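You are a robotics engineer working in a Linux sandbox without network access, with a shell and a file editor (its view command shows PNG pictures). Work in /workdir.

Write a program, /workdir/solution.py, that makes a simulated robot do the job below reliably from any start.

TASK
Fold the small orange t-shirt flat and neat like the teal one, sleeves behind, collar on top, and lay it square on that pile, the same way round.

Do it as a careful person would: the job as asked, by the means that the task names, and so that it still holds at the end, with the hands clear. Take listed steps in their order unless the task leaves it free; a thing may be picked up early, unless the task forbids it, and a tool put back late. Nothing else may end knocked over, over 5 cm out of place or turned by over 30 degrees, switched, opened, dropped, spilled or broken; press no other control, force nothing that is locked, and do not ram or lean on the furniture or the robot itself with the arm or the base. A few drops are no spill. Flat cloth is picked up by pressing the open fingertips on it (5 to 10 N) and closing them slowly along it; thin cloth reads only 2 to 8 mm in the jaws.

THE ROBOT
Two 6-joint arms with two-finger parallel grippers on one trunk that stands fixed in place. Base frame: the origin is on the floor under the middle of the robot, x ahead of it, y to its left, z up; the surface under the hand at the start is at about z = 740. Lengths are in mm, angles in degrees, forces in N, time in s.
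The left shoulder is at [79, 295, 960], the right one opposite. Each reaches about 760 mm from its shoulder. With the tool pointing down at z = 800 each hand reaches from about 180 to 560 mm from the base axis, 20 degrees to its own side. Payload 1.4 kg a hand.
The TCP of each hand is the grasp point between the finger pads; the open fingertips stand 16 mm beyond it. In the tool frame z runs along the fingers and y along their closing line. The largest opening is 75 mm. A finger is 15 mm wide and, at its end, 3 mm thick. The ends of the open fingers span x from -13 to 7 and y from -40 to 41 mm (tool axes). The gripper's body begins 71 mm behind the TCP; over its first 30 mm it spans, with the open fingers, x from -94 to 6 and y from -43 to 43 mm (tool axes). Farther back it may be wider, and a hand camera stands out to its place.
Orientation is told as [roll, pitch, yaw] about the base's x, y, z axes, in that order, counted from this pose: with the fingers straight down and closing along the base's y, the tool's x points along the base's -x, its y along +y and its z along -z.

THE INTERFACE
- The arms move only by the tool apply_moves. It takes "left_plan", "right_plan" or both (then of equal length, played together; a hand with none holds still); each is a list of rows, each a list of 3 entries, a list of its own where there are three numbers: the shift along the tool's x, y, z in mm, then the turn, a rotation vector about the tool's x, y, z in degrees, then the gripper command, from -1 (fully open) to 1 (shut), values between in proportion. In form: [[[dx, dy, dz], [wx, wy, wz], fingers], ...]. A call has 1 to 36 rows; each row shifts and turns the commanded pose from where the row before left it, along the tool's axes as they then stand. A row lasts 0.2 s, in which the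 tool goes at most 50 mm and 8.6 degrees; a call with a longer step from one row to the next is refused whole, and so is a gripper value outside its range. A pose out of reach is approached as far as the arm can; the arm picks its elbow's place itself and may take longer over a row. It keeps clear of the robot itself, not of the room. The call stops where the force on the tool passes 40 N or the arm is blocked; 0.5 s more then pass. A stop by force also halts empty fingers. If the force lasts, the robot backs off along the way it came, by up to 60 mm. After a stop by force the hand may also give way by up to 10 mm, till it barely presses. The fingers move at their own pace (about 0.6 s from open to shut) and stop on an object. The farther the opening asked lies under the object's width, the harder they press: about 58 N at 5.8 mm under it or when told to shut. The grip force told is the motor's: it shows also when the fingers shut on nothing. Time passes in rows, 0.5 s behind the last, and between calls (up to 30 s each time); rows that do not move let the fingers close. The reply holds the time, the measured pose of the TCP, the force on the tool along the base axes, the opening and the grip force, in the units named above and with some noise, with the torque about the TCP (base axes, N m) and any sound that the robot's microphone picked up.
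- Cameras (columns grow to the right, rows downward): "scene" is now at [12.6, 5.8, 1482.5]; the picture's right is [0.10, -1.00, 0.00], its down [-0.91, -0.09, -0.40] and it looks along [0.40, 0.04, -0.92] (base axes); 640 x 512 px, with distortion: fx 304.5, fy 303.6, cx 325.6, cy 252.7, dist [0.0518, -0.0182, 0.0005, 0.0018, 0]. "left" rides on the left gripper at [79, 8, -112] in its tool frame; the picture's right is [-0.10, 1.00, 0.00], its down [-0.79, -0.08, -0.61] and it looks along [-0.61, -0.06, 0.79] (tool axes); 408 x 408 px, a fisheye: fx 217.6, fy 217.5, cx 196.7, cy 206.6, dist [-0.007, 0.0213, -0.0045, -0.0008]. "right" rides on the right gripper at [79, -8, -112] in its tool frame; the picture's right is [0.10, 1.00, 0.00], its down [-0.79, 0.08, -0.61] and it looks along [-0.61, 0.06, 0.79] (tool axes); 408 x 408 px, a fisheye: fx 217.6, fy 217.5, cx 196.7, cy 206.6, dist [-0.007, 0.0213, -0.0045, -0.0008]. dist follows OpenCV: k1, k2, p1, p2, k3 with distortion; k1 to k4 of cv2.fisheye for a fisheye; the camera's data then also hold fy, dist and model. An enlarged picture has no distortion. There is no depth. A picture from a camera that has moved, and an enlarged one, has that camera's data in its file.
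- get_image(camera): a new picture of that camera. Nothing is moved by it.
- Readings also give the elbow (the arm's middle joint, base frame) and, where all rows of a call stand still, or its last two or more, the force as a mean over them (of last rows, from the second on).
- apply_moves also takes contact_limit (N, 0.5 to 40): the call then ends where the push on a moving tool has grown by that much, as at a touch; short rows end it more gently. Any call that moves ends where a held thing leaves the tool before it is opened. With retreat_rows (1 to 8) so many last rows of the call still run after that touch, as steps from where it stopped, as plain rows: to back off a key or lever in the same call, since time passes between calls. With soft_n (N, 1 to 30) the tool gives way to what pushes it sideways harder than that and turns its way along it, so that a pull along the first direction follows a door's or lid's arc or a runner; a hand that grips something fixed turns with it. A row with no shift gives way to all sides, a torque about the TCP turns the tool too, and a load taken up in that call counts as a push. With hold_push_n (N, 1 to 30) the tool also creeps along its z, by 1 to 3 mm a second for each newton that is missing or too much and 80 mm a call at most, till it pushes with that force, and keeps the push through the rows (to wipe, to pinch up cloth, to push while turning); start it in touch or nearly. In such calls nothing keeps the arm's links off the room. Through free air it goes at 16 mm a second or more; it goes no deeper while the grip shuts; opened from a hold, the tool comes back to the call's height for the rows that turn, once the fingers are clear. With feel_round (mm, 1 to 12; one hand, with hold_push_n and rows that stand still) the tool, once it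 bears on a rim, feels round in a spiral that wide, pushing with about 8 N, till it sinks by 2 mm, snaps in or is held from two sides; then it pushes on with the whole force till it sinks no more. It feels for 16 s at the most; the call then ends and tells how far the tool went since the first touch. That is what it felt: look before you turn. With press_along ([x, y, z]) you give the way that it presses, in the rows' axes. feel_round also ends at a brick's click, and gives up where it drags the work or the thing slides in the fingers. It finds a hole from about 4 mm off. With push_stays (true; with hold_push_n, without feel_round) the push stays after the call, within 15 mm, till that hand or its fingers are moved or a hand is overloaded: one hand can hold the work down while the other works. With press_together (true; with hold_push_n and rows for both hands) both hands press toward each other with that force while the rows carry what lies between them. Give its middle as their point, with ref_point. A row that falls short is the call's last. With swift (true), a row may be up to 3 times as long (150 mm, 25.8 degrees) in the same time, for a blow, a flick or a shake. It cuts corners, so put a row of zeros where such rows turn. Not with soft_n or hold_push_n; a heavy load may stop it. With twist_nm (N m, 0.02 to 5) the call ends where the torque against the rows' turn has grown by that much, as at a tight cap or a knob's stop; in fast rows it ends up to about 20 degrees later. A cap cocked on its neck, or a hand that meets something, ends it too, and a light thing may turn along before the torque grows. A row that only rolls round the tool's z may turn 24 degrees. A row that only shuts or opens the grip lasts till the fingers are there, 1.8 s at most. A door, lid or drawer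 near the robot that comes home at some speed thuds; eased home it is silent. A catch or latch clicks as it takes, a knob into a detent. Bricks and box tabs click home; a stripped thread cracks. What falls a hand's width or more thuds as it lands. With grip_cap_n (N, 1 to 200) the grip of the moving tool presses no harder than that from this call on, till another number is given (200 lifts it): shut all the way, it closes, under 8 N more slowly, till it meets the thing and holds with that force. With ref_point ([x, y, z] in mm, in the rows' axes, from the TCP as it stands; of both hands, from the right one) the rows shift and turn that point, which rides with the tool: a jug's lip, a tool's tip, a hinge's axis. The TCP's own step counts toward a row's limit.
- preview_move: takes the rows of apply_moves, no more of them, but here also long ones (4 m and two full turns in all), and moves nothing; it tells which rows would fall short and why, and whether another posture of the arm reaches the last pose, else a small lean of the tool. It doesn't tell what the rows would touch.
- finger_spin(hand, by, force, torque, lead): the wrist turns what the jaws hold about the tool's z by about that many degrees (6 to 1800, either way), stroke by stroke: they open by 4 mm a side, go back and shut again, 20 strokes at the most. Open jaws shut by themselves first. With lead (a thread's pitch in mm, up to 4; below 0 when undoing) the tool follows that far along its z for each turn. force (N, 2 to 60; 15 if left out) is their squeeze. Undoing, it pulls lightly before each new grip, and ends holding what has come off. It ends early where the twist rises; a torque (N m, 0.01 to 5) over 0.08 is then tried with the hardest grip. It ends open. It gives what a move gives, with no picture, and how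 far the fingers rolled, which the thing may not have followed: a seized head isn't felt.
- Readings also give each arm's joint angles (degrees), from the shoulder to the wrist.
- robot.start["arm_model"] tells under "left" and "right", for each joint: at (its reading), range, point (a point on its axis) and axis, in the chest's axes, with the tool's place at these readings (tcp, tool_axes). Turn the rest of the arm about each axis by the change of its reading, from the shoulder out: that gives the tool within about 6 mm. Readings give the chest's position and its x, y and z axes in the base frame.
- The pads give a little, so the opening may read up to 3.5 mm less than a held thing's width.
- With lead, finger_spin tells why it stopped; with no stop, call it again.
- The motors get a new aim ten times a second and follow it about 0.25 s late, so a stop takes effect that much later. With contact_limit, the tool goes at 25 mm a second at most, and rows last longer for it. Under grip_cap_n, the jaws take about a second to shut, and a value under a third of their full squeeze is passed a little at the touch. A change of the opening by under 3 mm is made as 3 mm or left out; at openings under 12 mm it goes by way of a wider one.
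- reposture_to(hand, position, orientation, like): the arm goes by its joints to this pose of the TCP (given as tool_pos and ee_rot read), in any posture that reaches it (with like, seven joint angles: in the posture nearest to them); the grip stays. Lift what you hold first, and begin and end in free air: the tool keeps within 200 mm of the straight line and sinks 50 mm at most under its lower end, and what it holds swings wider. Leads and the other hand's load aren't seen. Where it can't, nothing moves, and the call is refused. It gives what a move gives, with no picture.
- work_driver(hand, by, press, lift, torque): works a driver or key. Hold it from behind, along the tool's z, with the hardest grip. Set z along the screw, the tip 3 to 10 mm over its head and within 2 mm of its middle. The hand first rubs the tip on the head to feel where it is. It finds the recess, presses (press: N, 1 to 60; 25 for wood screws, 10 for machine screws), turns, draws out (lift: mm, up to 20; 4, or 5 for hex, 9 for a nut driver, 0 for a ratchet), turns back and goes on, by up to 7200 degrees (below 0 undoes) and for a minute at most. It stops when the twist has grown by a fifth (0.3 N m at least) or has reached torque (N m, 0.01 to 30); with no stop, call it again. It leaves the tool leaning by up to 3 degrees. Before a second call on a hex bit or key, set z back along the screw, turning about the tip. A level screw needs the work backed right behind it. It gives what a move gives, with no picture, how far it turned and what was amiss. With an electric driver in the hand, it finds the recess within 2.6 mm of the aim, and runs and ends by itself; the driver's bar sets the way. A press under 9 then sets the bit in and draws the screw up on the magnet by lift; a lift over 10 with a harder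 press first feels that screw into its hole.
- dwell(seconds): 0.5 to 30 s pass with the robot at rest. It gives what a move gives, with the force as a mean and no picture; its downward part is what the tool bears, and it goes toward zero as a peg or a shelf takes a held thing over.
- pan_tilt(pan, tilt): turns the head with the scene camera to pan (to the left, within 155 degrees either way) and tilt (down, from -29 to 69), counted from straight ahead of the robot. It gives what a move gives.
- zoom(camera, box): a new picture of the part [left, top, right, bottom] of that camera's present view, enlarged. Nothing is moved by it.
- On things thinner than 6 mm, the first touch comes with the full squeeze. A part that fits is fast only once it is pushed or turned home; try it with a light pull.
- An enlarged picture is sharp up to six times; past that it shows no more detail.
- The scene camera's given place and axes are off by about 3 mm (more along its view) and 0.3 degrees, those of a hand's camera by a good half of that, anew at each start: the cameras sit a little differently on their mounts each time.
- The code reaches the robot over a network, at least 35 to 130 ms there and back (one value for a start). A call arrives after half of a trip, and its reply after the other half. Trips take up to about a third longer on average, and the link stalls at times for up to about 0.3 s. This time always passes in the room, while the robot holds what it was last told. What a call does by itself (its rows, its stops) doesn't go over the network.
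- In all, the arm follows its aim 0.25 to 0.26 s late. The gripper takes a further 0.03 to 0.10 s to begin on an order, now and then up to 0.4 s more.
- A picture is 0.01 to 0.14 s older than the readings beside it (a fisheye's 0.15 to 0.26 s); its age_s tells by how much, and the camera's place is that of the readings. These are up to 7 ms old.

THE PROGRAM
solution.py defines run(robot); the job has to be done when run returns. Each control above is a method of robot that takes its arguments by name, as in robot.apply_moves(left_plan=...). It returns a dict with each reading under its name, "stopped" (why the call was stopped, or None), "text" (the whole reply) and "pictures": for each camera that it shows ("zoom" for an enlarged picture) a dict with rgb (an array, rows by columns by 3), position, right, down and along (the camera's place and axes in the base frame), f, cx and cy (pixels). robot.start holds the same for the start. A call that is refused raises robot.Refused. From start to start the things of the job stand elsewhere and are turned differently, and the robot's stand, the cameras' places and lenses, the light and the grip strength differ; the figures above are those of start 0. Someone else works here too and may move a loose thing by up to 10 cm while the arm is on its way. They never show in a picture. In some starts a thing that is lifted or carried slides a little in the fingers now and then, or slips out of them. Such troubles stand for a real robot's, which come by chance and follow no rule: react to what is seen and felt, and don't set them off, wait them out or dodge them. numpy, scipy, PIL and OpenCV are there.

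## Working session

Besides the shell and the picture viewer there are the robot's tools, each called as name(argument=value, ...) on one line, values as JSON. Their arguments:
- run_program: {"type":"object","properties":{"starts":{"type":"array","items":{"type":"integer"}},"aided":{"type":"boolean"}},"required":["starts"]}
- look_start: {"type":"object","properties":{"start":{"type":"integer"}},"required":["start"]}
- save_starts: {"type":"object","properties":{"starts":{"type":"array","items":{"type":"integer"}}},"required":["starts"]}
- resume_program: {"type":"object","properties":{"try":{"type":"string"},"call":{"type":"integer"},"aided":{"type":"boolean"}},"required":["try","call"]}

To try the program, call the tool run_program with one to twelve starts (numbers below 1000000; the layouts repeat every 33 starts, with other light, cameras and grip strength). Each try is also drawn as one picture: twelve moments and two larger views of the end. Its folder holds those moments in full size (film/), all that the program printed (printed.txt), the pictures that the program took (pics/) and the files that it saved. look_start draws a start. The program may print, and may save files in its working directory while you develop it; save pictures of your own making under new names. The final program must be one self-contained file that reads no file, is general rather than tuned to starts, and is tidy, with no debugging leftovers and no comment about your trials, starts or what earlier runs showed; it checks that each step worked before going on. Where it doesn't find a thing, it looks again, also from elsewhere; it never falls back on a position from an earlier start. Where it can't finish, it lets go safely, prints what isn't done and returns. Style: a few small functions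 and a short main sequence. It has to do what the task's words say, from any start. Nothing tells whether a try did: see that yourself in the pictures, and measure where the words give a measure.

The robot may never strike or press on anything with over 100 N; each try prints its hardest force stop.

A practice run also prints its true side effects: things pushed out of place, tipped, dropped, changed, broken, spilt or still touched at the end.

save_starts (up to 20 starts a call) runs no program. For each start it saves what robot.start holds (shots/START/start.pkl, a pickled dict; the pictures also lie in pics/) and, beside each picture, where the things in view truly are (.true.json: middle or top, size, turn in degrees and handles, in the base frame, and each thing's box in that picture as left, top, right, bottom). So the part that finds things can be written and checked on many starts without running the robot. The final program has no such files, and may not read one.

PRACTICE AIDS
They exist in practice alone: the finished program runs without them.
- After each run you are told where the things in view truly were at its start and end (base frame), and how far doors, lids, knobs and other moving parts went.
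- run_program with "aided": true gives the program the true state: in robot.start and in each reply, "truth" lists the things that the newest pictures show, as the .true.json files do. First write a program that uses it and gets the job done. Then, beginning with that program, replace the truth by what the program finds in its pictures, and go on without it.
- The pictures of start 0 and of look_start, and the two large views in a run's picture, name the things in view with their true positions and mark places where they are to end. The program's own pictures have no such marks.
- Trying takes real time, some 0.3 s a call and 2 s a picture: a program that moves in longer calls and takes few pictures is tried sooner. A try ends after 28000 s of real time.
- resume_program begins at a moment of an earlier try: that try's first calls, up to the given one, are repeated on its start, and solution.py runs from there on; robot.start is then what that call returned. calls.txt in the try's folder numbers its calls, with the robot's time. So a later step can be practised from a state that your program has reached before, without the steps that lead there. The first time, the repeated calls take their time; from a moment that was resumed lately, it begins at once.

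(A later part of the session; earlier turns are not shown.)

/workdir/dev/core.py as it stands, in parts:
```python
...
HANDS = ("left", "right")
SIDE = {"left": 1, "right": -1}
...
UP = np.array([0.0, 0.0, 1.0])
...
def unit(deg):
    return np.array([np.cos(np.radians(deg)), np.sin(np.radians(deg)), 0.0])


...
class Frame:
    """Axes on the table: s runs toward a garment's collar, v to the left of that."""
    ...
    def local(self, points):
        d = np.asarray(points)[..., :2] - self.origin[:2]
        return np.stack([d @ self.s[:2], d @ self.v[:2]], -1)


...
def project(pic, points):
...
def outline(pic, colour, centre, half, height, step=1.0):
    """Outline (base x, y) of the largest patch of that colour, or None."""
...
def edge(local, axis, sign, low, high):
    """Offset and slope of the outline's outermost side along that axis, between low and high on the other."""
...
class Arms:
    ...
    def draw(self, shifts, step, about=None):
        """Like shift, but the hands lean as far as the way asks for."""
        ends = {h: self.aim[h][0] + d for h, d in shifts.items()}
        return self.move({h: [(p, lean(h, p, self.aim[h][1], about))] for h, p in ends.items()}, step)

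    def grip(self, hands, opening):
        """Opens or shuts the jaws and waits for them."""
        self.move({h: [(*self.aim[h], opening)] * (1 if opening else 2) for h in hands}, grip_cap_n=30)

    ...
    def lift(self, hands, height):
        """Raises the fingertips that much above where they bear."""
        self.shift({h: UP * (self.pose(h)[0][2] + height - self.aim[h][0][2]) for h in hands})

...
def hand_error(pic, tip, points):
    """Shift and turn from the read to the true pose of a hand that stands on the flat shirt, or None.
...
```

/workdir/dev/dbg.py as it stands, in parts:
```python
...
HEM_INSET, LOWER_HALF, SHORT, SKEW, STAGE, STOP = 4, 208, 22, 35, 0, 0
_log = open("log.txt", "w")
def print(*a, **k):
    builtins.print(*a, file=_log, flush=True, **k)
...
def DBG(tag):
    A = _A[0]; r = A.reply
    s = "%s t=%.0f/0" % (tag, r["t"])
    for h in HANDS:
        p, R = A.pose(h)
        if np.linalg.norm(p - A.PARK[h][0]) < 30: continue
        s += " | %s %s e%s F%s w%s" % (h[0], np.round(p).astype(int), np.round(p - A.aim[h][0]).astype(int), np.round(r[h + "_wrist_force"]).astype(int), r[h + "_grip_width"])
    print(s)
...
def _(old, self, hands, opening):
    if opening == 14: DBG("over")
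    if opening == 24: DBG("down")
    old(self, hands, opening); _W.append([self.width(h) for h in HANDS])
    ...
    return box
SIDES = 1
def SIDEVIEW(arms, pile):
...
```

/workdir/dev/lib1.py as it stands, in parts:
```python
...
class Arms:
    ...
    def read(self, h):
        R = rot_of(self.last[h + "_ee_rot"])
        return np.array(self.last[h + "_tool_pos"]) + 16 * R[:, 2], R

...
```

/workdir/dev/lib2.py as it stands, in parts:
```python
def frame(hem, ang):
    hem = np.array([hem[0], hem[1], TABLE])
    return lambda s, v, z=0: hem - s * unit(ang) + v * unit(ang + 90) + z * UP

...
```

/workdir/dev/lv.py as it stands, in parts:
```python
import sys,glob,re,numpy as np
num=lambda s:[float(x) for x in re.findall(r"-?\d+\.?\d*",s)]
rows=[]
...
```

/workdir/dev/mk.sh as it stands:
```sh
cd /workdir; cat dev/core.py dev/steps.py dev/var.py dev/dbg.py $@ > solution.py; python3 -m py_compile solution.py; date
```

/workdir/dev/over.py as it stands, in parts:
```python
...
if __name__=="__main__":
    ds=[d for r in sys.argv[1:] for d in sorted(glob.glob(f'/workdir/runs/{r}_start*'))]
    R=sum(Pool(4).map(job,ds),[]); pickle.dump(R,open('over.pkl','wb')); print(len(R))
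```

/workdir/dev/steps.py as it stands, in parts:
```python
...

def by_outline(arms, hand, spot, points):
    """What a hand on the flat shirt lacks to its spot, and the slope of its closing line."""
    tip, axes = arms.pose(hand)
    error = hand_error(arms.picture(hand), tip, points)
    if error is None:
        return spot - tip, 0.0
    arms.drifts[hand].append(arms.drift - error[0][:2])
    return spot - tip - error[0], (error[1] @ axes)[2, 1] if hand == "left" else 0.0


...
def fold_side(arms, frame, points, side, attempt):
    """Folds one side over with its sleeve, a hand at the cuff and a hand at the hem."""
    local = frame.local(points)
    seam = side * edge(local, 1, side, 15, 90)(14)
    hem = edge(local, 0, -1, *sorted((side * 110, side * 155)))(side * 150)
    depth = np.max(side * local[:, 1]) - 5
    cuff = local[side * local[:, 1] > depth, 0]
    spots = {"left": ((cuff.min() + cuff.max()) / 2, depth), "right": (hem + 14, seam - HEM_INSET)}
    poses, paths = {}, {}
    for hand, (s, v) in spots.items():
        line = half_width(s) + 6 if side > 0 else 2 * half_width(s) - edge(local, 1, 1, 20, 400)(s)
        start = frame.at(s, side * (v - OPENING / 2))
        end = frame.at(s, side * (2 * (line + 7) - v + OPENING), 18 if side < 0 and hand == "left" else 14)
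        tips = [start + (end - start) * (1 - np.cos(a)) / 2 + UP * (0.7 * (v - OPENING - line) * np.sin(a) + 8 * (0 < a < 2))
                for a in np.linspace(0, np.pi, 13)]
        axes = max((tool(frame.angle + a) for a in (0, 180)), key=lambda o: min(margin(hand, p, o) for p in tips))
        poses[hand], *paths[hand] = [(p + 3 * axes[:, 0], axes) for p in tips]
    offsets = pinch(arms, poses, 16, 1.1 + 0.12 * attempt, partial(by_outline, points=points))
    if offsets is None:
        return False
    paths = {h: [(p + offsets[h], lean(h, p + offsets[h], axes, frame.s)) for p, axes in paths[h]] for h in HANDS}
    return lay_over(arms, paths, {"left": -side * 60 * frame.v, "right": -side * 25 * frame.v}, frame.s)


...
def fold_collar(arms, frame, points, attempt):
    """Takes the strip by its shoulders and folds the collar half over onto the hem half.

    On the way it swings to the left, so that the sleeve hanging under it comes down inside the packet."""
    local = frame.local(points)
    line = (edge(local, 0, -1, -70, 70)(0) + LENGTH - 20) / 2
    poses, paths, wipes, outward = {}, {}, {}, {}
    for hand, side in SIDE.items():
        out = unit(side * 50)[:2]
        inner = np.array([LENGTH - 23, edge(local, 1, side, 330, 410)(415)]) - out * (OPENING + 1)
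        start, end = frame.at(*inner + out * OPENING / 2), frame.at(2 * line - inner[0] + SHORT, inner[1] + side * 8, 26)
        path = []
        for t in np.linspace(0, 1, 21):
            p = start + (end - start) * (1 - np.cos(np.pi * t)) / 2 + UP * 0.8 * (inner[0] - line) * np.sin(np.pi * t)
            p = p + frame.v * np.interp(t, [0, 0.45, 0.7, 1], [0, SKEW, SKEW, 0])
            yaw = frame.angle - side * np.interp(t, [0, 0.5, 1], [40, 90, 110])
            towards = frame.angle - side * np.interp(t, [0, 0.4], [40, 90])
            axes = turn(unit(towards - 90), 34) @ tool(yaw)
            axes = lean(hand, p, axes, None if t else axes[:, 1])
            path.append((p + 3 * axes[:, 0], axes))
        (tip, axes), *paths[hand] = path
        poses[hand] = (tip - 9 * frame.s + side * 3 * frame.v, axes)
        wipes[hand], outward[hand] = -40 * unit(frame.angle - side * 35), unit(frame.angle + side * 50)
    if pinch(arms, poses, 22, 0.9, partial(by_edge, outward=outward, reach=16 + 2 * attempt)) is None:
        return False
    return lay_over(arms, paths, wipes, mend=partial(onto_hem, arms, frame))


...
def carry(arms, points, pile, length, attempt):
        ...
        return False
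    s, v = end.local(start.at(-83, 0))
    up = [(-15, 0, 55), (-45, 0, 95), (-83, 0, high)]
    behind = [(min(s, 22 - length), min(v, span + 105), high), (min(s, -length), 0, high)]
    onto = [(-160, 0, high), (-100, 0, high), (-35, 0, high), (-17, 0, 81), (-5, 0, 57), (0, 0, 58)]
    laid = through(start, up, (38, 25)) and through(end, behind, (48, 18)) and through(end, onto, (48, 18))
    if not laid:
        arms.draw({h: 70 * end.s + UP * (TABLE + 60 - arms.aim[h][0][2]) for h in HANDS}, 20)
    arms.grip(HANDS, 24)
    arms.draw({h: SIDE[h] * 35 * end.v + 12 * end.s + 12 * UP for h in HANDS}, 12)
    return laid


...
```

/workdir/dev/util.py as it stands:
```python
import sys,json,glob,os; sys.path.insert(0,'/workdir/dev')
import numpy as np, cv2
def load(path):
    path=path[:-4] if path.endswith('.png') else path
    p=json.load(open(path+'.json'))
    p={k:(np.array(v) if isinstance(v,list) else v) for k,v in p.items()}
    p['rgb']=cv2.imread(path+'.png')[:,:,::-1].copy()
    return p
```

View /workdir/dev/a.png

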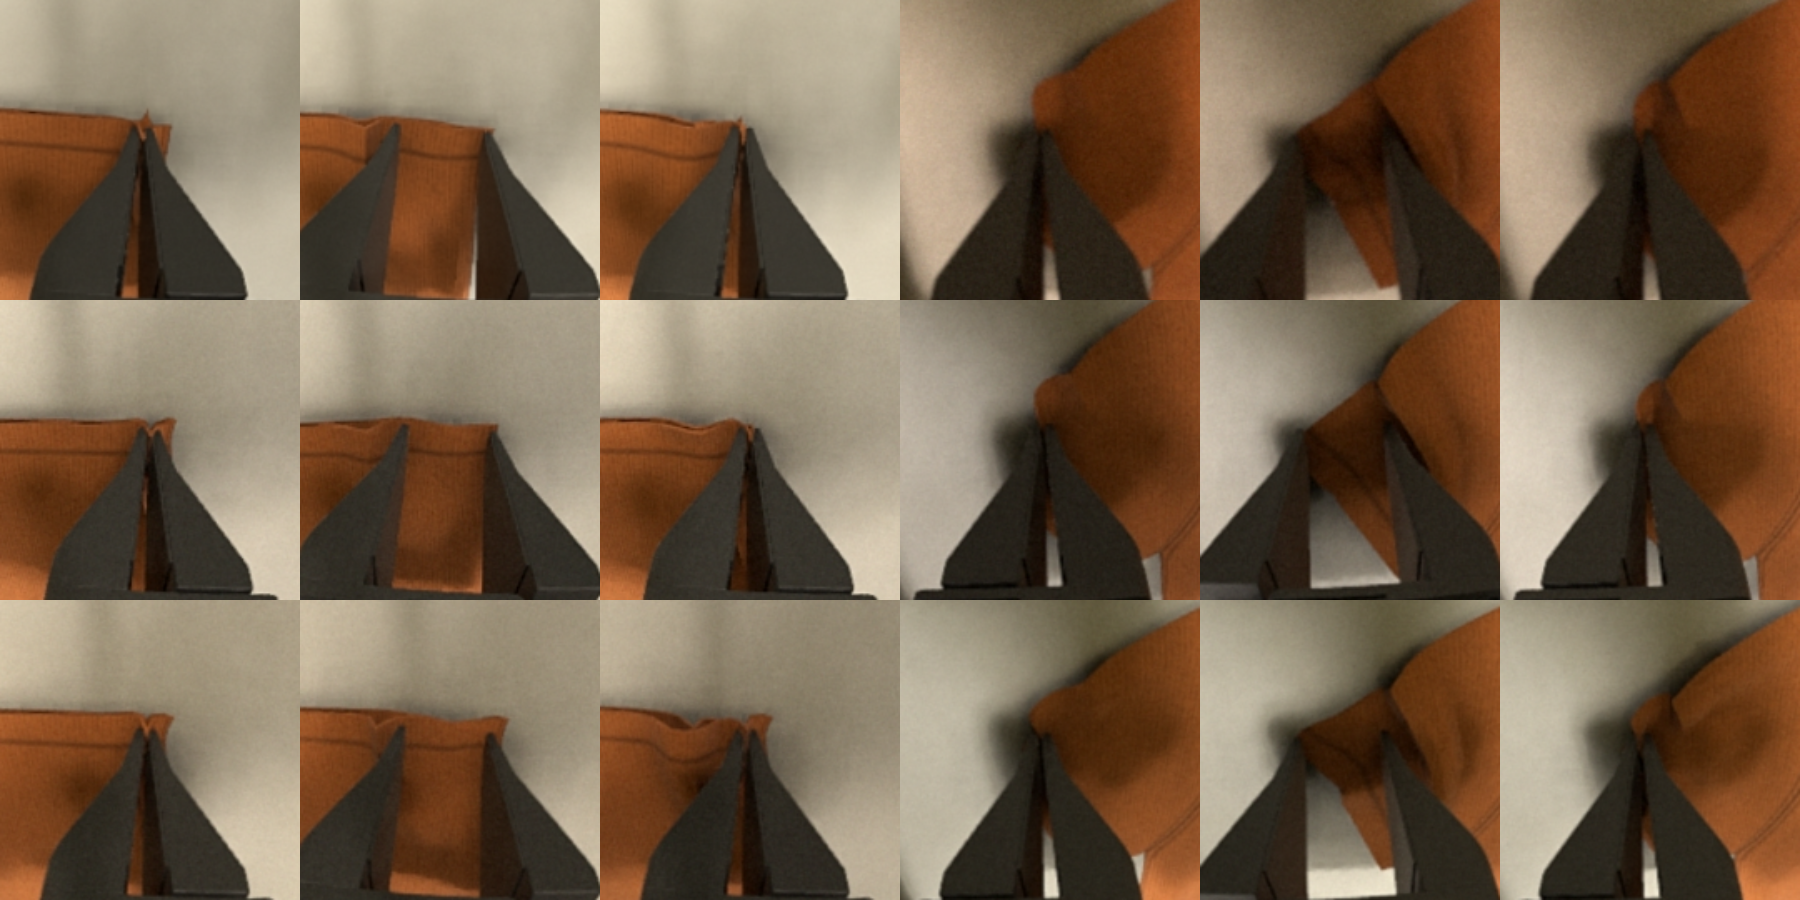

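```bash
cd /workdir/dev; cat > tilt.py <<'E'
from util import *
from core import *
import pickle,re
from multiprocessing import Pool
C={'left':np.array([[-0.10,1,0],[-0.79,-0.08,-0.61],[-0.61,-0.06,0.79]]),'right':np.array([[0.10,1,0],[-0.79,0.08,-0.61],[-0.61,0.06,0.79]])}
def job(x):
    d,hand,n,w,f,last,l=x
    p=load(f)
    Rm=np.array([p['right'],p['down'],p['along']]).T@np.linalg.inv(C[hand].T); u,_,vt=np.linalg.svd(Rm); Rm=u@vt
    tip=p['position']-Rm@[79,8 if hand=='left' else -8,-112]+16*Rm[:,2]
    m=re.search(r"\| %s \[([^\]]*)\]"%hand[0],last); t2=np.array([float(a) for a in m.group(1).split()])
    if np.linalg.norm(t2-tip)>4: return None
    z=[g for g in sorted(glob.glob(d+'/pics/*_zoom.png')) if g<f][-1]
    o=outline(load(z),'orange',(470,50),380,3)
    e=hand_error(p,tip,o)
    if e is None: return None
    outward=np.array([-1,0,0]) if n==0 else np.array([1,0,0]); sg=np.sign(Rm[:,1]@outward)
    T=e[1]@Rm
    return (hand,n,w,np.degrees(T[2,1])*sg,np.degrees(Rm[2,1])*sg,np.degrees(T[2,0]),d.split('/')[-1])
if __name__=="__main__":
    R=[r for r in Pool(4).map(job,pickle.load(open('over.pkl','rb'))) if r]
    pickle.dump(R,open('tilt.pkl','wb'))
    for hand in HANDS:
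        for n in (0,1):
            r=sorted([x for x in R if x[0]==hand and x[1]==n],key=lambda x:x[3])
            print(hand,n,'(outer finger up, deg : width)'); print('  ',' '.join('%.1f:%.1f'%(x[3],x[2]) for x in r))
E
python3 tilt.py
```

```text
left 0 (outer finger up, deg : width)
   -1.4:2.7 -1.2:1.8 -0.8:1.6 -0.8:2.1 -0.7:3.4 -0.6:2.0 -0.6:2.0 -0.5:1.9 -0.5:3.0 -0.4:2.0 -0.4:1.4 -0.4:2.4 -0.3:2.8 -0.3:2.1 -0.3:2.0 -0.3:2.7 -0.3:2.0 -0.3:3.2 -0.2:2.7 -0.2:1.8 -0.2:2.1 -0.2:2.0 -0.2:2.5 -0.2:2.0 -0.2:1.9 -0.2:2.5 -0.1:2.5 -0.1:3.1 -0.1:2.5 -0.1:2.2 -0.1:2.6 -0.1:2.8 -0.1:2.4 -0.1:2.6 -0.1:3.4 -0.0:2.0 -0.0:2.6 -0.0:1.9 -0.0:2.0 -0.0:2.0 0.0:1.9 0.0:3.1 0.0:2.0 0.1:2.0 0.1:2.0 0.2:2.3 0.2:2.0 0.2:2.2 0.3:2.0 0.3:1.9 0.4:2.0 0.4:1.8 0.4:2.3 0.4:2.7 0.5:2.3 0.5:2.1 0.6:2.3 0.9:2.5 1.4:3.4 1.5:1.9 5.4:0.0 8.6:0.5
left 1 (outer finger up, deg : width)
   -1.3:2.8 -1.3:3.1 -1.2:2.5 -1.2:2.8 -1.1:2.7 -1.1:2.3 -1.0:3.2 -1.0:3.3 -1.0:3.1 -1.0:3.1 -0.9:2.6 -0.9:3.0 -0.9:3.0 -0.8:2.7 -0.8:2.6 -0.8:2.5 -0.8:3.0 -0.8:3.1 -0.7:3.0 -0.7:0.0 -0.6:3.1 -0.5:2.0 -0.5:2.2 -0.5:3.2 -0.4:2.3 -0.4:1.9 -0.4:2.3 -0.4:3.4 -0.4:3.6 -0.4:2.0 -0.4:3.2 -0.3:3.2 -0.3:3.2 -0.2:2.4 -0.2:0.0 -0.2:2.1 -0.1:1.7 -0.1:2.8 -0.1:2.8 -0.1:2.0 -0.1:1.8 -0.1:1.9 -0.0:2.1 -0.0:3.4 -0.0:3.4 0.0:2.0 0.1:2.9 0.1:0.0 0.1:0.0 0.1:2.1 0.1:2.9 0.1:2.7 0.2:3.1 0.2:2.3 0.2:2.9 0.2:2.2 0.2:2.9 0.3:2.2 0.3:2.7 0.4:2.0 0.4:2.9 0.5:2.0 0.6:0.0 0.7:2.2 0.9:1.7 0.9:2.3 1.1:3.2
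right 0 (outer finger up, deg : width)
   -3.7:2.6 -3.3:3.6 -2.7:3.5 -2.5:3.5 -2.3:2.7 -2.1:3.6 -2.1:3.6 -1.9:3.6 -1.8:2.2 -1.2:3.8 -0.8:3.0 -0.7:3.7 -0.5:3.0 -0.4:2.7 -0.3:3.5 -0.0:3.6 0.0:3.2 1.0:3.7 1.2:2.9 1.4:2.6 1.7:3.5 1.9:2.3 2.0:3.0 3.3:2.3
right 1 (outer finger up, deg : width)
   0.3:3.2 0.9:3.7 1.0:3.7 1.3:3.5 1.3:3.8 1.6:3.7 1.6:3.7 1.7:3.5 1.7:3.5 1.9:3.7 3.2:3.8 3.3:3.8 3.5:3.2 3.7:3.7 3.8:2.2 3.9:3.8 4.0:3.3 4.1:3.6 4.5:3.1 4.7:3.7 4.9:0.0 4.9:3.1 5.4:2.3 6.3:3.6
```

```bash
cd /workdir/dev; cat > tilt2.py <<'E'
from util import *
from core import *
import re
from multiprocessing import Pool
C={'left':np.array([[-0.10,1,0],[-0.79,-0.08,-0.61],[-0.61,-0.06,0.79]]),'right':np.array([[0.10,1,0],[-0.79,0.08,-0.61],[-0.61,0.06,0.79]])}
def job(d):
    hand='right'; out={}
    for f in sorted(glob.glob(d+'/pics/*_right.png'))[1:]:
        p=load(f)
        Rm=np.array([p['right'],p['down'],p['along']]).T@np.linalg.inv(C[hand].T); u,_,vt=np.linalg.svd(Rm); Rm=u@vt
        tip=p['position']-Rm@[79,-8,-112]+16*Rm[:,2]
        if tip[2]>760 or tip[1]>-120: continue
        z=[g for g in sorted(glob.glob(d+'/pics/*_zoom.png')) if g<f][-1]
        o=outline(load(z),'orange',(470,50),380,3)
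        e=hand_error(p,tip,o); n=int(tip[0]>435)
        sg=np.sign(Rm[:,1]@([-1,0,0] if n==0 else [1,0,0]))
        out.setdefault(n,[]).append(None if e is None else '%.1f(%.1f)'%(np.degrees((e[1]@Rm)[2,1])*sg,np.degrees(Rm[2,1])*sg))
    w=re.findall(r"lifted \[.*?w[\d.]+ .*?w([\d.]+)",open(d+'/log.txt').read())[:2]
    return d[-3:],out,w
if __name__=="__main__":
    for s,o,w in Pool(4).map(job,sorted(glob.glob('/workdir/runs/06[45]_start*'))): print(s,w[0],*o.get(0,[]),' | ',w[1],*o.get(1,[]))
E
python3 tilt2.py
```

```text
212 3.6 0.4(-0.6) -0.0(-0.9)  |  3.8 1.5(0.6) 0.9(0.5) 1.3(0.8)
213 3.6 -1.7(-0.3) -2.1(-0.5)  |  3.6 6.2(0.5) 4.6(0.4) 6.3(0.8)
214 3.6 -2.5(-0.5) -3.3(-0.6) -3.3(-0.8)  |  2.2 4.3(0.9) 3.8(0.8)
215 3.5 1.7(-0.8) 1.7(-0.8) 1.7(-1.1)  |  3.5 1.6(0.8) 1.1(1.0) 1.3(0.9)
216 3.6  |  3.7 4.7(0.7)
217 2.2 -1.2(-1.1) -2.7(-1.1) -1.8(-0.7)  |  3.8 4.6(0.4) 3.9(0.4) 3.9(0.6)
218 3.7 0.8(-0.9) 1.0(-0.8)  |  3.7 1.2(0.8) 0.7(0.7) 0.9(0.9)
219 3.6 -1.7(-0.3) -2.1(-0.5)  |  3.6 4.5(0.7) 4.3(0.8) 4.1(1.0)
220 2.6 -3.1(-0.2) -2.2(-0.4) -3.7(-0.8)  |  2.3 5.4(0.6) 5.2(0.7) 4.9(0.6) 5.4(0.4) 5.4(0.5)
221 3.5 -3.4(-1.1) -2.7(-0.7)  |  3.1 6.2(0.4) 4.6(0.5) 4.5(0.6)
222 2.6 1.4(-0.7)  |  3.5 1.1(0.7) 1.3(0.9) 1.7(1.0)
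223 2.9 1.8(-0.7) 1.7(-1.0) 1.2(-1.2)  |  3.7 1.0(0.8)
224 3.0 0.1(-0.5) -0.3(-0.9) -0.5(-0.9)  |  3.5 2.4(0.6) 1.5(0.5) 1.7(0.8)
225 3.5 -0.3(-0.7) -0.3(-0.6)  |  3.8 3.2(0.7) 2.9(0.8) 3.2(1.1)
226 2.3 2.3(-0.8) 2.2(-0.9) 1.9(-1.2)  |  3.7 1.6(1.2) 1.6(1.1)
227 3.8 -1.2(-0.4)  |  3.8 3.9(0.8) 3.6(0.9) 3.3(0.9)
228 2.7 -0.1(-1.0) 0.6(-0.9) -0.4(-1.1)  |  3.2 1.0(0.7) 0.2(0.6) 0.3(0.9)
229 2.7 -2.0(-0.5) -2.3(-0.7)  |  3.1 5.4(0.8) 4.8(0.6) 4.9(0.7)
230 3.5 -2.5(-0.2) -2.5(-0.3)  |  3.3 3.5(0.6) 4.0(0.7)
231 3.0 1.9(-1.0) 1.8(-1.2) 2.0(-1.0)  |  3.6 None
232 3.2 0.0(-0.8) 0.1(-0.5) 0.0(-0.9)  |  3.2 5.5(0.6) 2.7(0.6) 3.5(1.1)
233 3.0 0.1(-0.9) -1.6(-1.1) -0.8(-0.9)  |  3.7 4.0(0.6) 3.7(0.8) 3.7(0.9)
234 3.7 -0.7(-0.9)  |  3.7 2.2(0.8) 1.8(1.0) 1.6(0.7)
235 2.3 3.6(-0.6) 3.4(-0.9) 3.3(-1.0)  |  3.7 3.1(0.8) 2.1(0.7) 1.9(0.9)
```

```bash
cd /workdir/dev; cat sq.py; cat st.py | head -30
```

```text
# usage: sq.py out run starts k : every view from the first fold to the strip, turned to the shirt's frame
from util import *
from core import *
out,run=sys.argv[1],sys.argv[2]; k=float(sys.argv[4]); rows=[]
M=[pattern(v_high=84),pattern(-84,84)]
for s in sys.argv[3].split(','):
    row=[]
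    for f in sorted(glob.glob(f'/workdir/runs/{run}_start{s}/pics/*_zoom.png')):
        p=load(f); o=outline(p,'orange',(450,0),420,6,2.0)
        if o is None or not 60000<cv2.contourArea(o.astype(np.float32))<135000: continue
        F,g=min((fit(m,o,(0,90)) for m in M),key=lambda r:r[1])
        if g>9: continue
        a,b=np.meshgrid(np.arange(460,-15,-1/k),np.arange(110,-120,-1/k),indexing='ij')
        uv=project(p,F.origin+a[...,None]*F.s+b[...,None]*F.v+6*UP).astype(np.float32)
        im=cv2.remap(p['rgb'],uv[...,0],uv[...,1],cv2.INTER_CUBIC)[...,::-1].astype(float)
        im=(im*(190/np.percentile(im,95))).clip(0,255).astype(np.uint8)
        cv2.putText(im,f'{s} {f[-12:-9]}',(3,14),0,0.5,(0,0,0),1,cv2.LINE_AA); row.append(im)
    row=row[:2]+row[-2:]; rows.append(np.hstack(row+[row[0]*0]*(4-len(row))))
while len(rows)%3: rows.append(rows[0]*0)
cv2.imwrite(out+'.png',np.vstack([np.hstack(rows[i:i+3]) for i in range(0,len(rows),3)]))
# usage: st.py out run starts : the last view of the strip before the collar fold, then the first of the packet
from util import *
from core import *
out,run=sys.argv[1],sys.argv[2]; k=float(sys.argv[4]) if len(sys.argv)>4 else 0.8
cols=[]
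for s in sys.argv[3].split(','):
    fs=sorted(glob.glob(f'/workdir/runs/{run}_start{s}/pics/*_zoom.png')); strip=pk=None
    for f in fs:
        p=load(f); o=outline(p,'orange',(450,0),330,8,3.0)
        if o is None: continue
        e=np.ptp(o,axis=0); c=(o.max(0)+o.min(0))/2
        if e[0]>400 and e[1]<260: strip=p
        d=project(p,np.c_[o,np.full(len(o),754)])
        if d.min()<3 or (d.max(0)>np.array(p['rgb'].shape[1::-1])-4).any(): continue
        if strip and 170<e[0]<300 and 140<e[1]<260 and abs(c[1])<70: pk=p; break
    ims=[]
    for p,(x0,x1),z in ((strip,(700,200),748),(pk,(480,180),754)):
        x,y=np.meshgrid(np.arange(x0,x1,-1/k),np.arange(125,-115,-1/k),indexing='ij')
        if p is None: ims.append(np.zeros(x.shape+(3,),np.uint8)); continue
        uv=project(p,np.dstack([x,y,np.full_like(x,z)])).astype(np.float32)
        im=cv2.remap(p['rgb'],uv[...,0],uv[...,1],cv2.INTER_CUBIC)[...,::-1].astype(float)
        ims.append((im*(190/np.percentile(im,90))).clip(0,255).astype(np.uint8))
    im=np.vstack(ims); cv2.putText(im,s,(3,14),0,0.5,(0,0,0),1,cv2.LINE_AA); cols.append(im)
n=6
while len(cols)%n: cols.append(np.zeros_like(cols[0]))
cv2.imwrite(f'/workdir/dev/{out}.png',np.vstack([np.hstack(cols[i:i+n]) for i in range(0,len(cols),n)]))
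```

```bash
cd /workdir/dev; cat > top.py <<'E'
# offset of the collar from the hem half's middle after the collar fold
from util import *
from core import *
import re
from multiprocessing import Pool
num=lambda s:[float(x) for x in re.findall(r"-?\d+\.?\d*",s)]
def job(d):
    fs=sorted(glob.glob(d+'/pics/*_zoom.png')); P=[]; strip=None
    for f in fs:
        p=load(f); o=outline(p,'orange',(450,0),330,8,3.0)
        if o is None: continue
        e=np.ptp(o,axis=0); c=(o.max(0)+o.min(0))/2
        if e[0]>400 and e[1]<260: strip=p; so=o
        q=project(p,np.c_[o,np.full(len(o),754)])
        if q.min()<3 or (q.max(0)>np.array(p['rgb'].shape[1::-1])-4).any(): continue
        if strip and 150<e[0]<300 and 140<e[1]<260 and abs(c[1])<70: P.append(p)
    if len(P)<2: return None
    o=outline(P[0],'orange',(350,0),200,8); l=Frame((0,0),0).local(o); hem=edge(l,0,-1,-45,45)
    F=Frame((hem(0),0),-np.degrees(np.arctan(hem[1]))); l=F.local(o); mid=np.mean([edge(l,1,s,10,40)(25) for s in (1,-1)])
    o2=outline(P[1],'orange',(350,0),200,14); l2=F.local(o2)-[0,mid]
    a=l2[l2[:,1]>0]; b=l2[l2[:,1]<0]; a=a[a[:,0].argmin()]; b=b[b[:,0].argmin()]
    L=open(d+'/log.txt').read().split("\n"); i=[k for k,x in enumerate(L) if x.startswith('trim')][-1]
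    li=num(L[i-1].split('|',1)[1]); dr=num(L[i-1].split('t=')[0]); ov=num(L[i+1].split('|',1)[1]); fr=num([x for x in L[:i] if x.startswith('frame')][-1].split('gap')[0])
    S=Frame(fr[:2],fr[2]); sl=S.local(so+dr); g=S.local(np.array([li[:2],li[10:12]])); k=F.local(np.array([ov[:2],ov[10:12]])-dr)-[0,mid]
    ta=sl[sl[:,1]>0]; tb=sl[sl[:,1]<0]; c0=(ta[ta[:,0].argmax(),1]+tb[tb[:,0].argmax(),1])/2
    return "%s collar v %5.1f (tips %s %s) sides@60 %4.0f %4.0f crease v %4.0f| strip collar v %4.1f grab v %3.0f %3.0f | end v %3.0f %3.0f mid %4.1f s %3.0f %3.0f| w %.1f %.1f ez %d %d drift %s hem %.0f"%(d[-3:],(a[1]+b[1])/2,a.round(),b.round(),edge(l2,1,1,40,80)(60),edge(l2,1,-1,40,80)(60),(edge(l2,1,1,140,175)(160)+edge(l2,1,-1,140,175)(160))/2,c0,g[0,1],g[1,1],k[0,1],k[1,1],k[:,1].mean(),k[0,0],k[1,0],ov[9],ov[19],ov[5],ov[15],dr,F.angle)
if __name__=="__main__":
    for r in Pool(4).map(job,[d for r in sys.argv[1:] for d in sorted(glob.glob(f'/workdir/runs/{r}_start*'))]): print(r)
E
python3 top.py 064 065
```

```text
212 collar v  -2.9 (tips [-26.  46.] [-30. -52.]) sides@60   84  -91 crease v    0| strip collar v  7.8 grab v  66 -66 | end v  57 -57 mid  0.1 s  36  38| w 1.5 2.7 ez 5 7 drift [-5.1, 1.6] hem 7
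213 collar v  27.3 (tips [-19.  75.] [-29. -20.]) sides@60  102  -86 crease v    3| strip collar v -5.5 grab v  64 -63 | end v  60 -59 mid  0.6 s  36  35| w 3.0 1.8 ez 4 4 drift [3.5, -4.9] hem 9
214 collar v   3.8 (tips [-21.  47.] [-19. -39.]) sides@60   81  -87 crease v    1| strip collar v -20.6 grab v  50 -73 | end v  53 -51 mid  0.8 s  41  43| w 3.2 2.5 ez 9 5 drift [-0.4, 2.4] hem 1
215 collar v  -8.7 (tips [-34.  40.] [-31. -57.]) sides@60   79  -94 crease v   -8| strip collar v  4.3 grab v  67 -61 | end v  57 -55 mid  1.0 s  25  30| w 2.6 2.6 ez 3 5 drift [4.5, 6.3] hem 9
216 collar v   0.5 (tips [-28.  51.] [-29. -50.]) sides@60   92  -92 crease v    4| strip collar v -7.1 grab v  66 -71 | end v  61 -63 mid -0.6 s  29  29| w 2.8 2.8 ez 6 3 drift [-3.2, 1.8] hem 8
217 collar v  -8.2 (tips [-39.  43.] [-43. -59.]) sides@60   79 -102 crease v  -10| strip collar v  8.4 grab v  64 -68 | end v  61 -59 mid  0.9 s  37  36| w 2.8 2.8 ez 5 5 drift [4.8, -4.8] hem 3
None
219 collar v  19.0 (tips [-28.  64.] [-25. -26.]) sides@60  103  -75 crease v   16| strip collar v -2.1 grab v  65 -67 | end v  58 -59 mid -0.7 s  37  35| w 2.9 2.5 ez 4 5 drift [2.0, -10.7] hem 7
220 collar v   9.1 (tips [-26.  57.] [-35. -39.]) sides@60   94  -88 crease v    2| strip collar v -1.9 grab v  66 -69 | end v  59 -59 mid  0.2 s  25  26| w 3.5 2.6 ez 6 5 drift [-4.3, -5.0] hem 7
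221 collar v  -3.8 (tips [-27.  47.] [-30. -54.]) sides@60   87  -95 crease v   -3| strip collar v -10.3 grab v  67 -68 | end v  60 -59 mid  0.3 s  36  33| w 3.1 2.7 ez 7 4 drift [5.6, -3.1] hem -2
222 collar v -17.3 (tips [-15.   2.] [-22. -37.]) sides@60   86  -83 crease v   11| strip collar v -1.6 grab v  58 -67 | end v  53 -55 mid -1.2 s  25  25| w 3.1 1.8 ez 5 4 drift [0.9, -3.0] hem 9
223 collar v -17.3 (tips [-44.  29.] [-44. -63.]) sides@60   69 -109 crease v  -23| strip collar v  1.6 grab v  60 -65 | end v  59 -56 mid  1.5 s  31  34| w 3.1 2.9 ez 4 5 drift [1.5, 7.4] hem 8
224 collar v -16.5 (tips [-17.  14.] [-23. -47.]) sides@60   85  -87 crease v    3| strip collar v -14.1 grab v  47 -69 | end v  46 -56 mid -5.2 s  28  30| w 3.0 2.5 ez 8 6 drift [-7.9, -3.4] hem 4
225 collar v   9.6 (tips [-10.  52.] [-13. -33.]) sides@60   86  -89 crease v   -1| strip collar v -2.0 grab v  58 -65 | end v  47 -58 mid -5.4 s  33  32| w 3.1 2.8 ez 4 5 drift [7.4, -8.2] hem 7
226 collar v   6.1 (tips [-22.  56.] [-27. -44.]) sides@60   88 -104 crease v   -9| strip collar v  9.1 grab v  64 -62 | end v  54 -64 mid -5.2 s  32  35| w 2.8 3.0 ez 5 6 drift [-0.2, 1.8] hem 7
227 collar v -15.7 (tips [-24.  32.] [-10. -63.]) sides@60   84  -90 crease v    3| strip collar v -4.2 grab v  53 -68 | end v  50 -57 mid -3.6 s  39  37| w 3.1 2.8 ez 3 6 drift [0.0, 2.1] hem 5
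228 collar v -20.0 (tips [-43.  21.] [-38. -61.]) sides@60   71 -106 crease v  -21| strip collar v -8.2 grab v  45 -69 | end v  44 -54 mid -4.9 s  29  29| w 2.9 3.8 ez 6 7 drift [-1.1, 1.0] hem 6
229 collar v -18.6 (tips [-25.  27.] [-17. -64.]) sides@60   79  -93 crease v    2| strip collar v -17.2 grab v  48 -80 | end v  46 -54 mid -4.2 s  18  18| w 2.7 2.7 ez 4 4 drift [-4.2, 2.6] hem -2
230 collar v   3.1 (tips [-25.  55.] [-34. -48.]) sides@60   86  -87 crease v   -0| strip collar v  5.5 grab v  63 -69 | end v  47 -60 mid -6.5 s  47  43| w 3.1 2.2 ez 6 8 drift [3.1, -11.6] hem 9
231 collar v -19.9 (tips [-30.  27.] [-37. -66.]) sides@60   75 -111 crease v  -22| strip collar v  8.2 grab v  71 -66 | end v  55 -64 mid -4.6 s  34  35| w 1.7 2.9 ez 4 4 drift [0.2, 5.2] hem 7
232 collar v   2.0 (tips [-25.  53.] [-23. -49.]) sides@60   92  -89 crease v    6| strip collar v  0.3 grab v  64 -69 | end v  52 -61 mid -4.3 s  34  37| w 2.9 2.0 ez 5 6 drift [2.4, 0.1] hem 8
233 collar v   1.2 (tips [-24.  48.] [-32. -46.]) sides@60   88  -96 crease v   -2| strip collar v -2.5 grab v  69 -70 | end v  57 -66 mid -4.4 s  31  31| w 3.2 2.9 ez 4 7 drift [2.1, -0.3] hem 1
234 collar v -16.3 (tips [-44.  25.] [-44. -57.]) sides@60   62 -105 crease v  -26| strip collar v -5.1 grab v  63 -63 | end v  49 -60 mid -5.5 s  26  26| w 2.6 2.6 ez 1 6 drift [-0.0, -1.0] hem 5
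235 collar v   0.4 (tips [-29.   1.] [-29.  -0.]) sides@60  115  -78 crease v   20| strip collar v  4.0 grab v  51 -53 | end v  46 -57 mid -5.6 s  23  27| w 3.5 2.3 ez 8 7 drift [-10.4, -0.5] hem 19
```

```bash
cd /workdir/dev; cp core.py core_065.py; cp steps.py steps_065.py; cp dbg.py dbg_065.py; python3 - <<'E'
s=open('steps.py').read()
s=s.replace('''def by_outline(arms, hand, spot, points):
    """What a hand on the flat shirt lacks to its spot, and the slope of its closing line."""''','''def by_outline(arms, hand, spot, points, outward):
    """What a hand on the flat shirt lacks to its spot, and to a slope at which its outer finger bears a little more."""''')
s=s.replace('''(error[1] @ axes)[2, 1] if hand == "left" else 0.0''','''(error[1] @ axes)[2, 1] + BIAS * np.sign(axes[:, 1] @ outward)''')
s=s.replace("partial(by_outline, points=points))","partial(by_outline, points=points, outward=side * frame.v))")
s=s.replace('''    arms.grip(HANDS, 24)
    arms.draw({h: SIDE[h] * 35 * end.v + 12 * end.s + 12 * UP for h in HANDS}, 12)
''','''    for hand in HANDS:
        arms.lift([hand], 8)
        arms.grip([hand], 28)
        arms.draw({hand: SIDE[hand] * 35 * end.v + 5 * end.s + 20 * UP}, 12)
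''')
s=s.replace("-40 * unit(frame.angle - side * 35)","-40 * unit(frame.angle - side * WIPE)")
open('steps.py','w').write(s)
d=open('dbg.py').read()
d=d.replace('_log = open','BIAS, WIPE = 0.02, 35\n_log = open').replace('if opening == 24: DBG("down")','if opening == 28 and hands == ["left"]: DBG("down")').replace("SIDES = 1","SIDES = 0")
open('dbg.py','w').write(d)
E
cat > var.py <<'E'
VAR = {s: dict(BIAS=(0.02, 0.04)[s % 2], WIPE=(35, 18)[s // 2 % 2]) for s in range(200, 300)}
E
bash mk.sh; python3 mock.py 2>&1 | tail -3
```

```text
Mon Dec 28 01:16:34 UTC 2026
pushed t=0/0 | r [ 397 -309  750] e[0 0 0] F[0 0 0] w75.0
orange [ 412. -410.] 10.0 [222. 190.]
```

run_program(starts=[213,217,226,228,230,235,236,237,238,239,240,243])

```text
start 213: the program ran to its end; ended at 266 s after 189 calls; force stops 0; side effects: none; picture: runs/072_start213/film.png
truly, at the start (base frame, mm): small orange t-shirt middle [520.0, 131.0, 742.0], its own corners (two of the hem, then the upper outer ends) [[713.0, 340.0, 742.0], [781.0, 14.0, 742.0], [459.0, -140.0, 743.0], [357.0, 354.0, 743.0]], the middle of its top edge [321.0, 89.0, 742.0], 100% lying open; folded teal t-shirt middle [552.0, -340.0, 771.0], turned 101.0 degrees; folded yellow t-shirt middle [538.0, -341.0, 750.0], turned 99.0 degrees
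truly, at the end (base frame, mm): small orange t-shirt middle [549.0, -328.0, 795.0], its own corners (two of the hem, then the upper outer ends) [[460.0, -359.0, 792.0], [444.0, -336.0, 792.0], [553.0, -289.0, 798.0], [573.0, -336.0, 787.0]], the middle of its top edge [435.0, -319.0, 793.0], 27% lying open

start 217: the program ran to its end; ended at 269 s after 208 calls; force stops 0; side effects: none; picture: runs/072_start217/film.png
truly, at the start (base frame, mm): small orange t-shirt middle [440.0, 53.0, 742.0], its own corners (two of the hem, then the upper outer ends) [[666.0, 226.0, 742.0], [677.0, -107.0, 742.0], [333.0, -203.0, 743.0], [317.0, 301.0, 743.0]], the middle of its top edge [237.0, 46.0, 742.0], 100% lying open; folded teal t-shirt middle [355.0, -374.0, 771.0], turned 115.0 degrees; folded yellow t-shirt middle [343.0, -369.0, 750.0], turned 113.0 degrees
truly, at the end (base frame, mm): small orange t-shirt middle [358.0, -366.0, 796.0], its own corners (two of the hem, then the upper outer ends) [[270.0, -412.0, 791.0], [255.0, -348.0, 792.0], [355.0, -390.0, 811.0], [388.0, -378.0, 791.0]], the middle of its top edge [252.0, -391.0, 788.0], 26% lying open; folded teal t-shirt middle [354.0, -368.0, 771.0], turned 106.0 degrees; folded yellow t-shirt middle [344.0, -370.0, 750.0], turned 105.0 degrees

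start 226: the program ran to its end; ended at 246 s after 189 calls; force stops 0; side effects: none; picture: runs/072_start226/film.png
truly, at the start (base frame, mm): small orange t-shirt middle [407.0, 50.0, 742.0], its own corners (two of the hem, then the upper outer ends) [[602.0, 258.0, 742.0], [666.0, -69.0, 742.0], [343.0, -220.0, 743.0], [245.0, 275.0, 743.0]], the middle of its top edge [208.0, 10.0, 742.0], 100% lying open; folded teal t-shirt middle [328.0, -395.0, 771.0], turned 77.0 degrees; folded yellow t-shirt middle [320.0, -383.0, 750.0], turned 75.0 degrees
truly, at the end (base frame, mm): small orange t-shirt middle [322.0, -361.0, 794.0], its own corners (two of the hem, then the upper outer ends) [[215.0, -346.0, 787.0], [238.0, -311.0, 800.0], [302.0, -362.0, 799.0], [343.0, -333.0, 791.0]], the middle of its top edge [225.0, -326.0, 792.0], 26% lying open; folded teal t-shirt middle [332.0, -378.0, 771.0], turned 69.0 degrees; folded yellow t-shirt middle [316.0, -369.0, 750.0], turned 69.0 degrees

start 228: the program ran to its end; ended at 259 s after 187 calls; force stops 0; side effects: none; picture: runs/072_start228/film.png
truly, at the start (base frame, mm): small orange t-shirt middle [492.0, 73.0, 742.0], its own corners (two of the hem, then the upper outer ends) [[723.0, 240.0, 742.0], [724.0, -93.0, 742.0], [378.0, -180.0, 743.0], [376.0, 325.0, 743.0]], the middle of its top edge [289.0, 72.0, 742.0], 100% lying open; folded teal t-shirt middle [436.0, -395.0, 771.0], turned 121.0 degrees; folded yellow t-shirt middle [424.0, -391.0, 750.0], turned 118.0 degrees
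truly, at the end (base frame, mm): small orange t-shirt middle [429.0, -403.0, 794.0], its own corners (two of the hem, then the upper outer ends) [[346.0, -450.0, 795.0], [322.0, -414.0, 791.0], [442.0, -454.0, 794.0], [419.0, -374.0, 791.0]], the middle of its top edge [337.0, -466.0, 785.0], 27% lying open; folded teal t-shirt middle [420.0, -400.0, 771.0], turned 113.0 degrees; folded yellow t-shirt middle [408.0, -400.0, 750.0], turned 113.0 degrees

start 230: the program ran to its end; ended at 274 s after 206 calls; force stops 0; side effects: none; picture: runs/072_start230/film.png
truly, at the start (base frame, mm): small orange t-shirt middle [429.0, -59.0, 742.0], its own corners (two of the hem, then the upper outer ends) [[671.0, 92.0, 742.0], [649.0, -240.0, 742.0], [297.0, -303.0, 743.0], [331.0, 201.0, 743.0]], the middle of its top edge [227.0, -45.0, 742.0], 100% lying open; folded teal t-shirt middle [307.0, -510.0, 771.0], turned 87.0 degrees; folded yellow t-shirt middle [297.0, -498.0, 750.0], turned 84.0 degrees
truly, at the end (base frame, mm): small orange t-shirt middle [336.0, -516.0, 796.0], its own corners (two of the hem, then the upper outer ends) [[245.0, -518.0, 799.0], [229.0, -489.0, 792.0], [313.0, -579.0, 805.0], [353.0, -497.0, 786.0]], the middle of its top edge [230.0, -504.0, 796.0], 25% lying open; folded teal t-shirt middle [331.0, -508.0, 771.0], turned 87.0 degrees; folded yellow t-shirt middle [319.0, -504.0, 750.0], turned 88.0 degrees

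start 235: the program ran to its end; ended at 348 s after 261 calls; force stops 0; side effects: none; picture: runs/072_start235/film.png
truly, at the start (base frame, mm): small orange t-shirt middle [452.0, 44.0, 742.0], its own corners (two of the hem, then the upper outer ends) [[659.0, 240.0, 742.0], [704.0, -90.0, 742.0], [372.0, -221.0, 743.0], [304.0, 279.0, 743.0]], the middle of its top edge [251.0, 17.0, 742.0], 100% lying open; folded teal t-shirt middle [392.0, -375.0, 771.0], turned 91.0 degrees; folded yellow t-shirt middle [381.0, -368.0, 750.0], turned 89.0 degrees
truly, at the end (base frame, mm): small orange t-shirt middle [399.0, -343.0, 794.0], its own corners (two of the hem, then the upper outer ends) [[290.0, -366.0, 790.0], [291.0, -326.0, 794.0], [401.0, -367.0, 802.0], [426.0, -400.0, 790.0]], the middle of its top edge [297.0, -332.0, 795.0], 26% lying open; folded teal t-shirt middle [414.0, -365.0, 771.0], turned 86.0 degrees; folded yellow t-shirt middle [394.0, -353.0, 750.0], turned 87.0 degrees

start 236: the program ran to its end; ended at 267 s after 199 calls; force stops 0; side effects: none; picture: runs/072_start236/film.png
truly, at the start (base frame, mm): small orange t-shirt middle [420.0, -47.0, 742.0], its own corners (two of the hem, then the upper outer ends) [[676.0, 78.0, 742.0], [620.0, -250.0, 742.0], [265.0, -277.0, 743.0], [349.0, 221.0, 743.0]], the middle of its top edge [220.0, -13.0, 742.0], 100% lying open; folded teal t-shirt middle [420.0, -565.0, 771.0], turned 110.0 degrees; folded yellow t-shirt middle [407.0, -564.0, 750.0], turned 107.0 degrees
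truly, at the end (base frame, mm): small orange t-shirt middle [424.0, -582.0, 797.0], its own corners (two of the hem, then the upper outer ends) [[335.0, -635.0, 791.0], [314.0, -574.0, 790.0], [433.0, -648.0, 806.0], [458.0, -577.0, 792.0]], the middle of its top edge [326.0, -618.0, 788.0], 25% lying open; folded teal t-shirt middle [414.0, -568.0, 771.0], turned 115.0 degrees; folded yellow t-shirt middle [389.0, -532.0, 750.0], turned 107.0 degrees

start 237: the program ran to its end; ended at 64 s after 50 calls; force stops 0; side effects: none; picture: runs/072_start237/film.png
truly, at the start (base frame, mm): small orange t-shirt middle [498.0, 158.0, 742.0], its own corners (two of the hem, then the upper outer ends) [[736.0, 315.0, 742.0], [722.0, -18.0, 742.0], [372.0, -89.0, 743.0], [394.0, 415.0, 743.0]], the middle of its top edge [295.0, 167.0, 742.0], 100% lying open; folded teal t-shirt middle [442.0, -287.0, 771.0], turned 61.0 degrees; folded yellow t-shirt middle [439.0, -280.0, 750.0], turned 59.0 degrees
truly, at the end (base frame, mm): small orange t-shirt middle [524.0, 200.0, 749.0], its own corners (two of the hem, then the upper outer ends) [[598.0, -69.0, 742.0], [523.0, 44.0, 759.0], [417.0, 365.0, 766.0], [748.0, 259.0, 742.0]], the middle of its top edge [506.0, 371.0, 742.0], 65% lying open

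start 238: the program ran to its end; ended at 252 s after 185 calls; force stops 0; side effects: none; picture: runs/072_start238/film.png
truly, at the start (base frame, mm): small orange t-shirt middle [429.0, -1.0, 742.0], its own corners (two of the hem, then the upper outer ends) [[668.0, 154.0, 742.0], [652.0, -178.0, 742.0], [302.0, -247.0, 743.0], [326.0, 257.0, 743.0]], the middle of its top edge [226.0, 9.0, 742.0], 100% lying open; folded teal t-shirt middle [415.0, -405.0, 771.0], turned 100.0 degrees; folded yellow t-shirt middle [401.0, -406.0, 750.0], turned 98.0 degrees
truly, at the end (base frame, mm): small orange t-shirt middle [416.0, -389.0, 795.0], its own corners (two of the hem, then the upper outer ends) [[320.0, -451.0, 791.0], [317.0, -377.0, 796.0], [410.0, -444.0, 798.0], [462.0, -399.0, 791.0]], the middle of its top edge [314.0, -422.0, 789.0], 25% lying open; folded teal t-shirt middle [424.0, -389.0, 771.0], turned 103.0 degrees; folded yellow t-shirt middle [404.0, -396.0, 750.0], turned 102.0 degrees

start 239: the program ran to its end; ended at 252 s after 180 calls; force stops 0; side effects: none; picture: runs/072_start239/film.png
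truly, at the start (base frame, mm): small orange t-shirt middle [501.0, 36.0, 742.0], its own corners (two of the hem, then the upper outer ends) [[752.0, 171.0, 742.0], [709.0, -159.0, 742.0], [354.0, -199.0, 743.0], [420.0, 301.0, 743.0]], the middle of its top edge [300.0, 62.0, 742.0], 100% lying open; folded teal t-shirt middle [411.0, -392.0, 771.0], turned 109.0 degrees; folded yellow t-shirt middle [397.0, -392.0, 750.0], turned 106.0 degrees
truly, at the end (base frame, mm): small orange t-shirt middle [401.0, -373.0, 795.0], its own corners (two of the hem, then the upper outer ends) [[314.0, -415.0, 797.0], [298.0, -389.0, 796.0], [401.0, -441.0, 795.0], [421.0, -373.0, 786.0]], the middle of its top edge [298.0, -413.0, 793.0], 25% lying open; folded yellow t-shirt middle [391.0, -378.0, 750.0], turned 110.0 degrees; folded teal t-shirt middle [411.0, -374.0, 771.0], turned 110.0 degrees

start 240: the program ran to its end; ended at 242 s after 184 calls; force stops 0; side effects: none; picture: runs/072_start240/film.png
truly, at the start (base frame, mm): small orange t-shirt middle [456.0, 116.0, 742.0], its own corners (two of the hem, then the upper outer ends) [[723.0, 218.0, 742.0], [637.0, -104.0, 742.0], [280.0, -98.0, 743.0], [410.0, 390.0, 743.0]], the middle of its top edge [260.0, 169.0, 742.0], 100% lying open; folded teal t-shirt middle [367.0, -294.0, 771.0], turned 84.0 degrees; folded yellow t-shirt middle [357.0, -279.0, 750.0], turned 81.0 degrees
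truly, at the end (base frame, mm): small orange t-shirt middle [387.0, -289.0, 796.0], its own corners (two of the hem, then the upper outer ends) [[287.0, -319.0, 797.0], [288.0, -286.0, 792.0], [364.0, -349.0, 806.0], [438.0, -309.0, 792.0]], the middle of its top edge [281.0, -290.0, 793.0], 25% lying open

start 243: the program ran to its end; ended at 299 s after 219 calls; force stops 0; side effects: none; picture: runs/072_start243/film.png
truly, at the start (base frame, mm): small orange t-shirt middle [500.0, -60.0, 742.0], its own corners (two of the hem, then the upper outer ends) [[721.0, 121.0, 742.0], [741.0, -212.0, 742.0], [401.0, -318.0, 743.0], [370.0, 185.0, 743.0]], the middle of its top edge [297.0, -72.0, 742.0], 100% lying open; folded teal t-shirt middle [430.0, -481.0, 771.0], turned 119.0 degrees; folded yellow t-shirt middle [418.0, -475.0, 750.0], turned 116.0 degrees
truly, at the end (base frame, mm): small orange t-shirt middle [430.0, -488.0, 795.0], its own corners (two of the hem, then the upper outer ends) [[350.0, -550.0, 791.0], [328.0, -504.0, 799.0], [409.0, -545.0, 801.0], [442.0, -484.0, 786.0]], the middle of its top edge [323.0, -511.0, 799.0], 26% lying open; folded teal t-shirt middle [423.0, -481.0, 771.0], turned 112.0 degrees; folded yellow t-shirt middle [409.0, -482.0, 750.0], turned 111.0 degrees
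```

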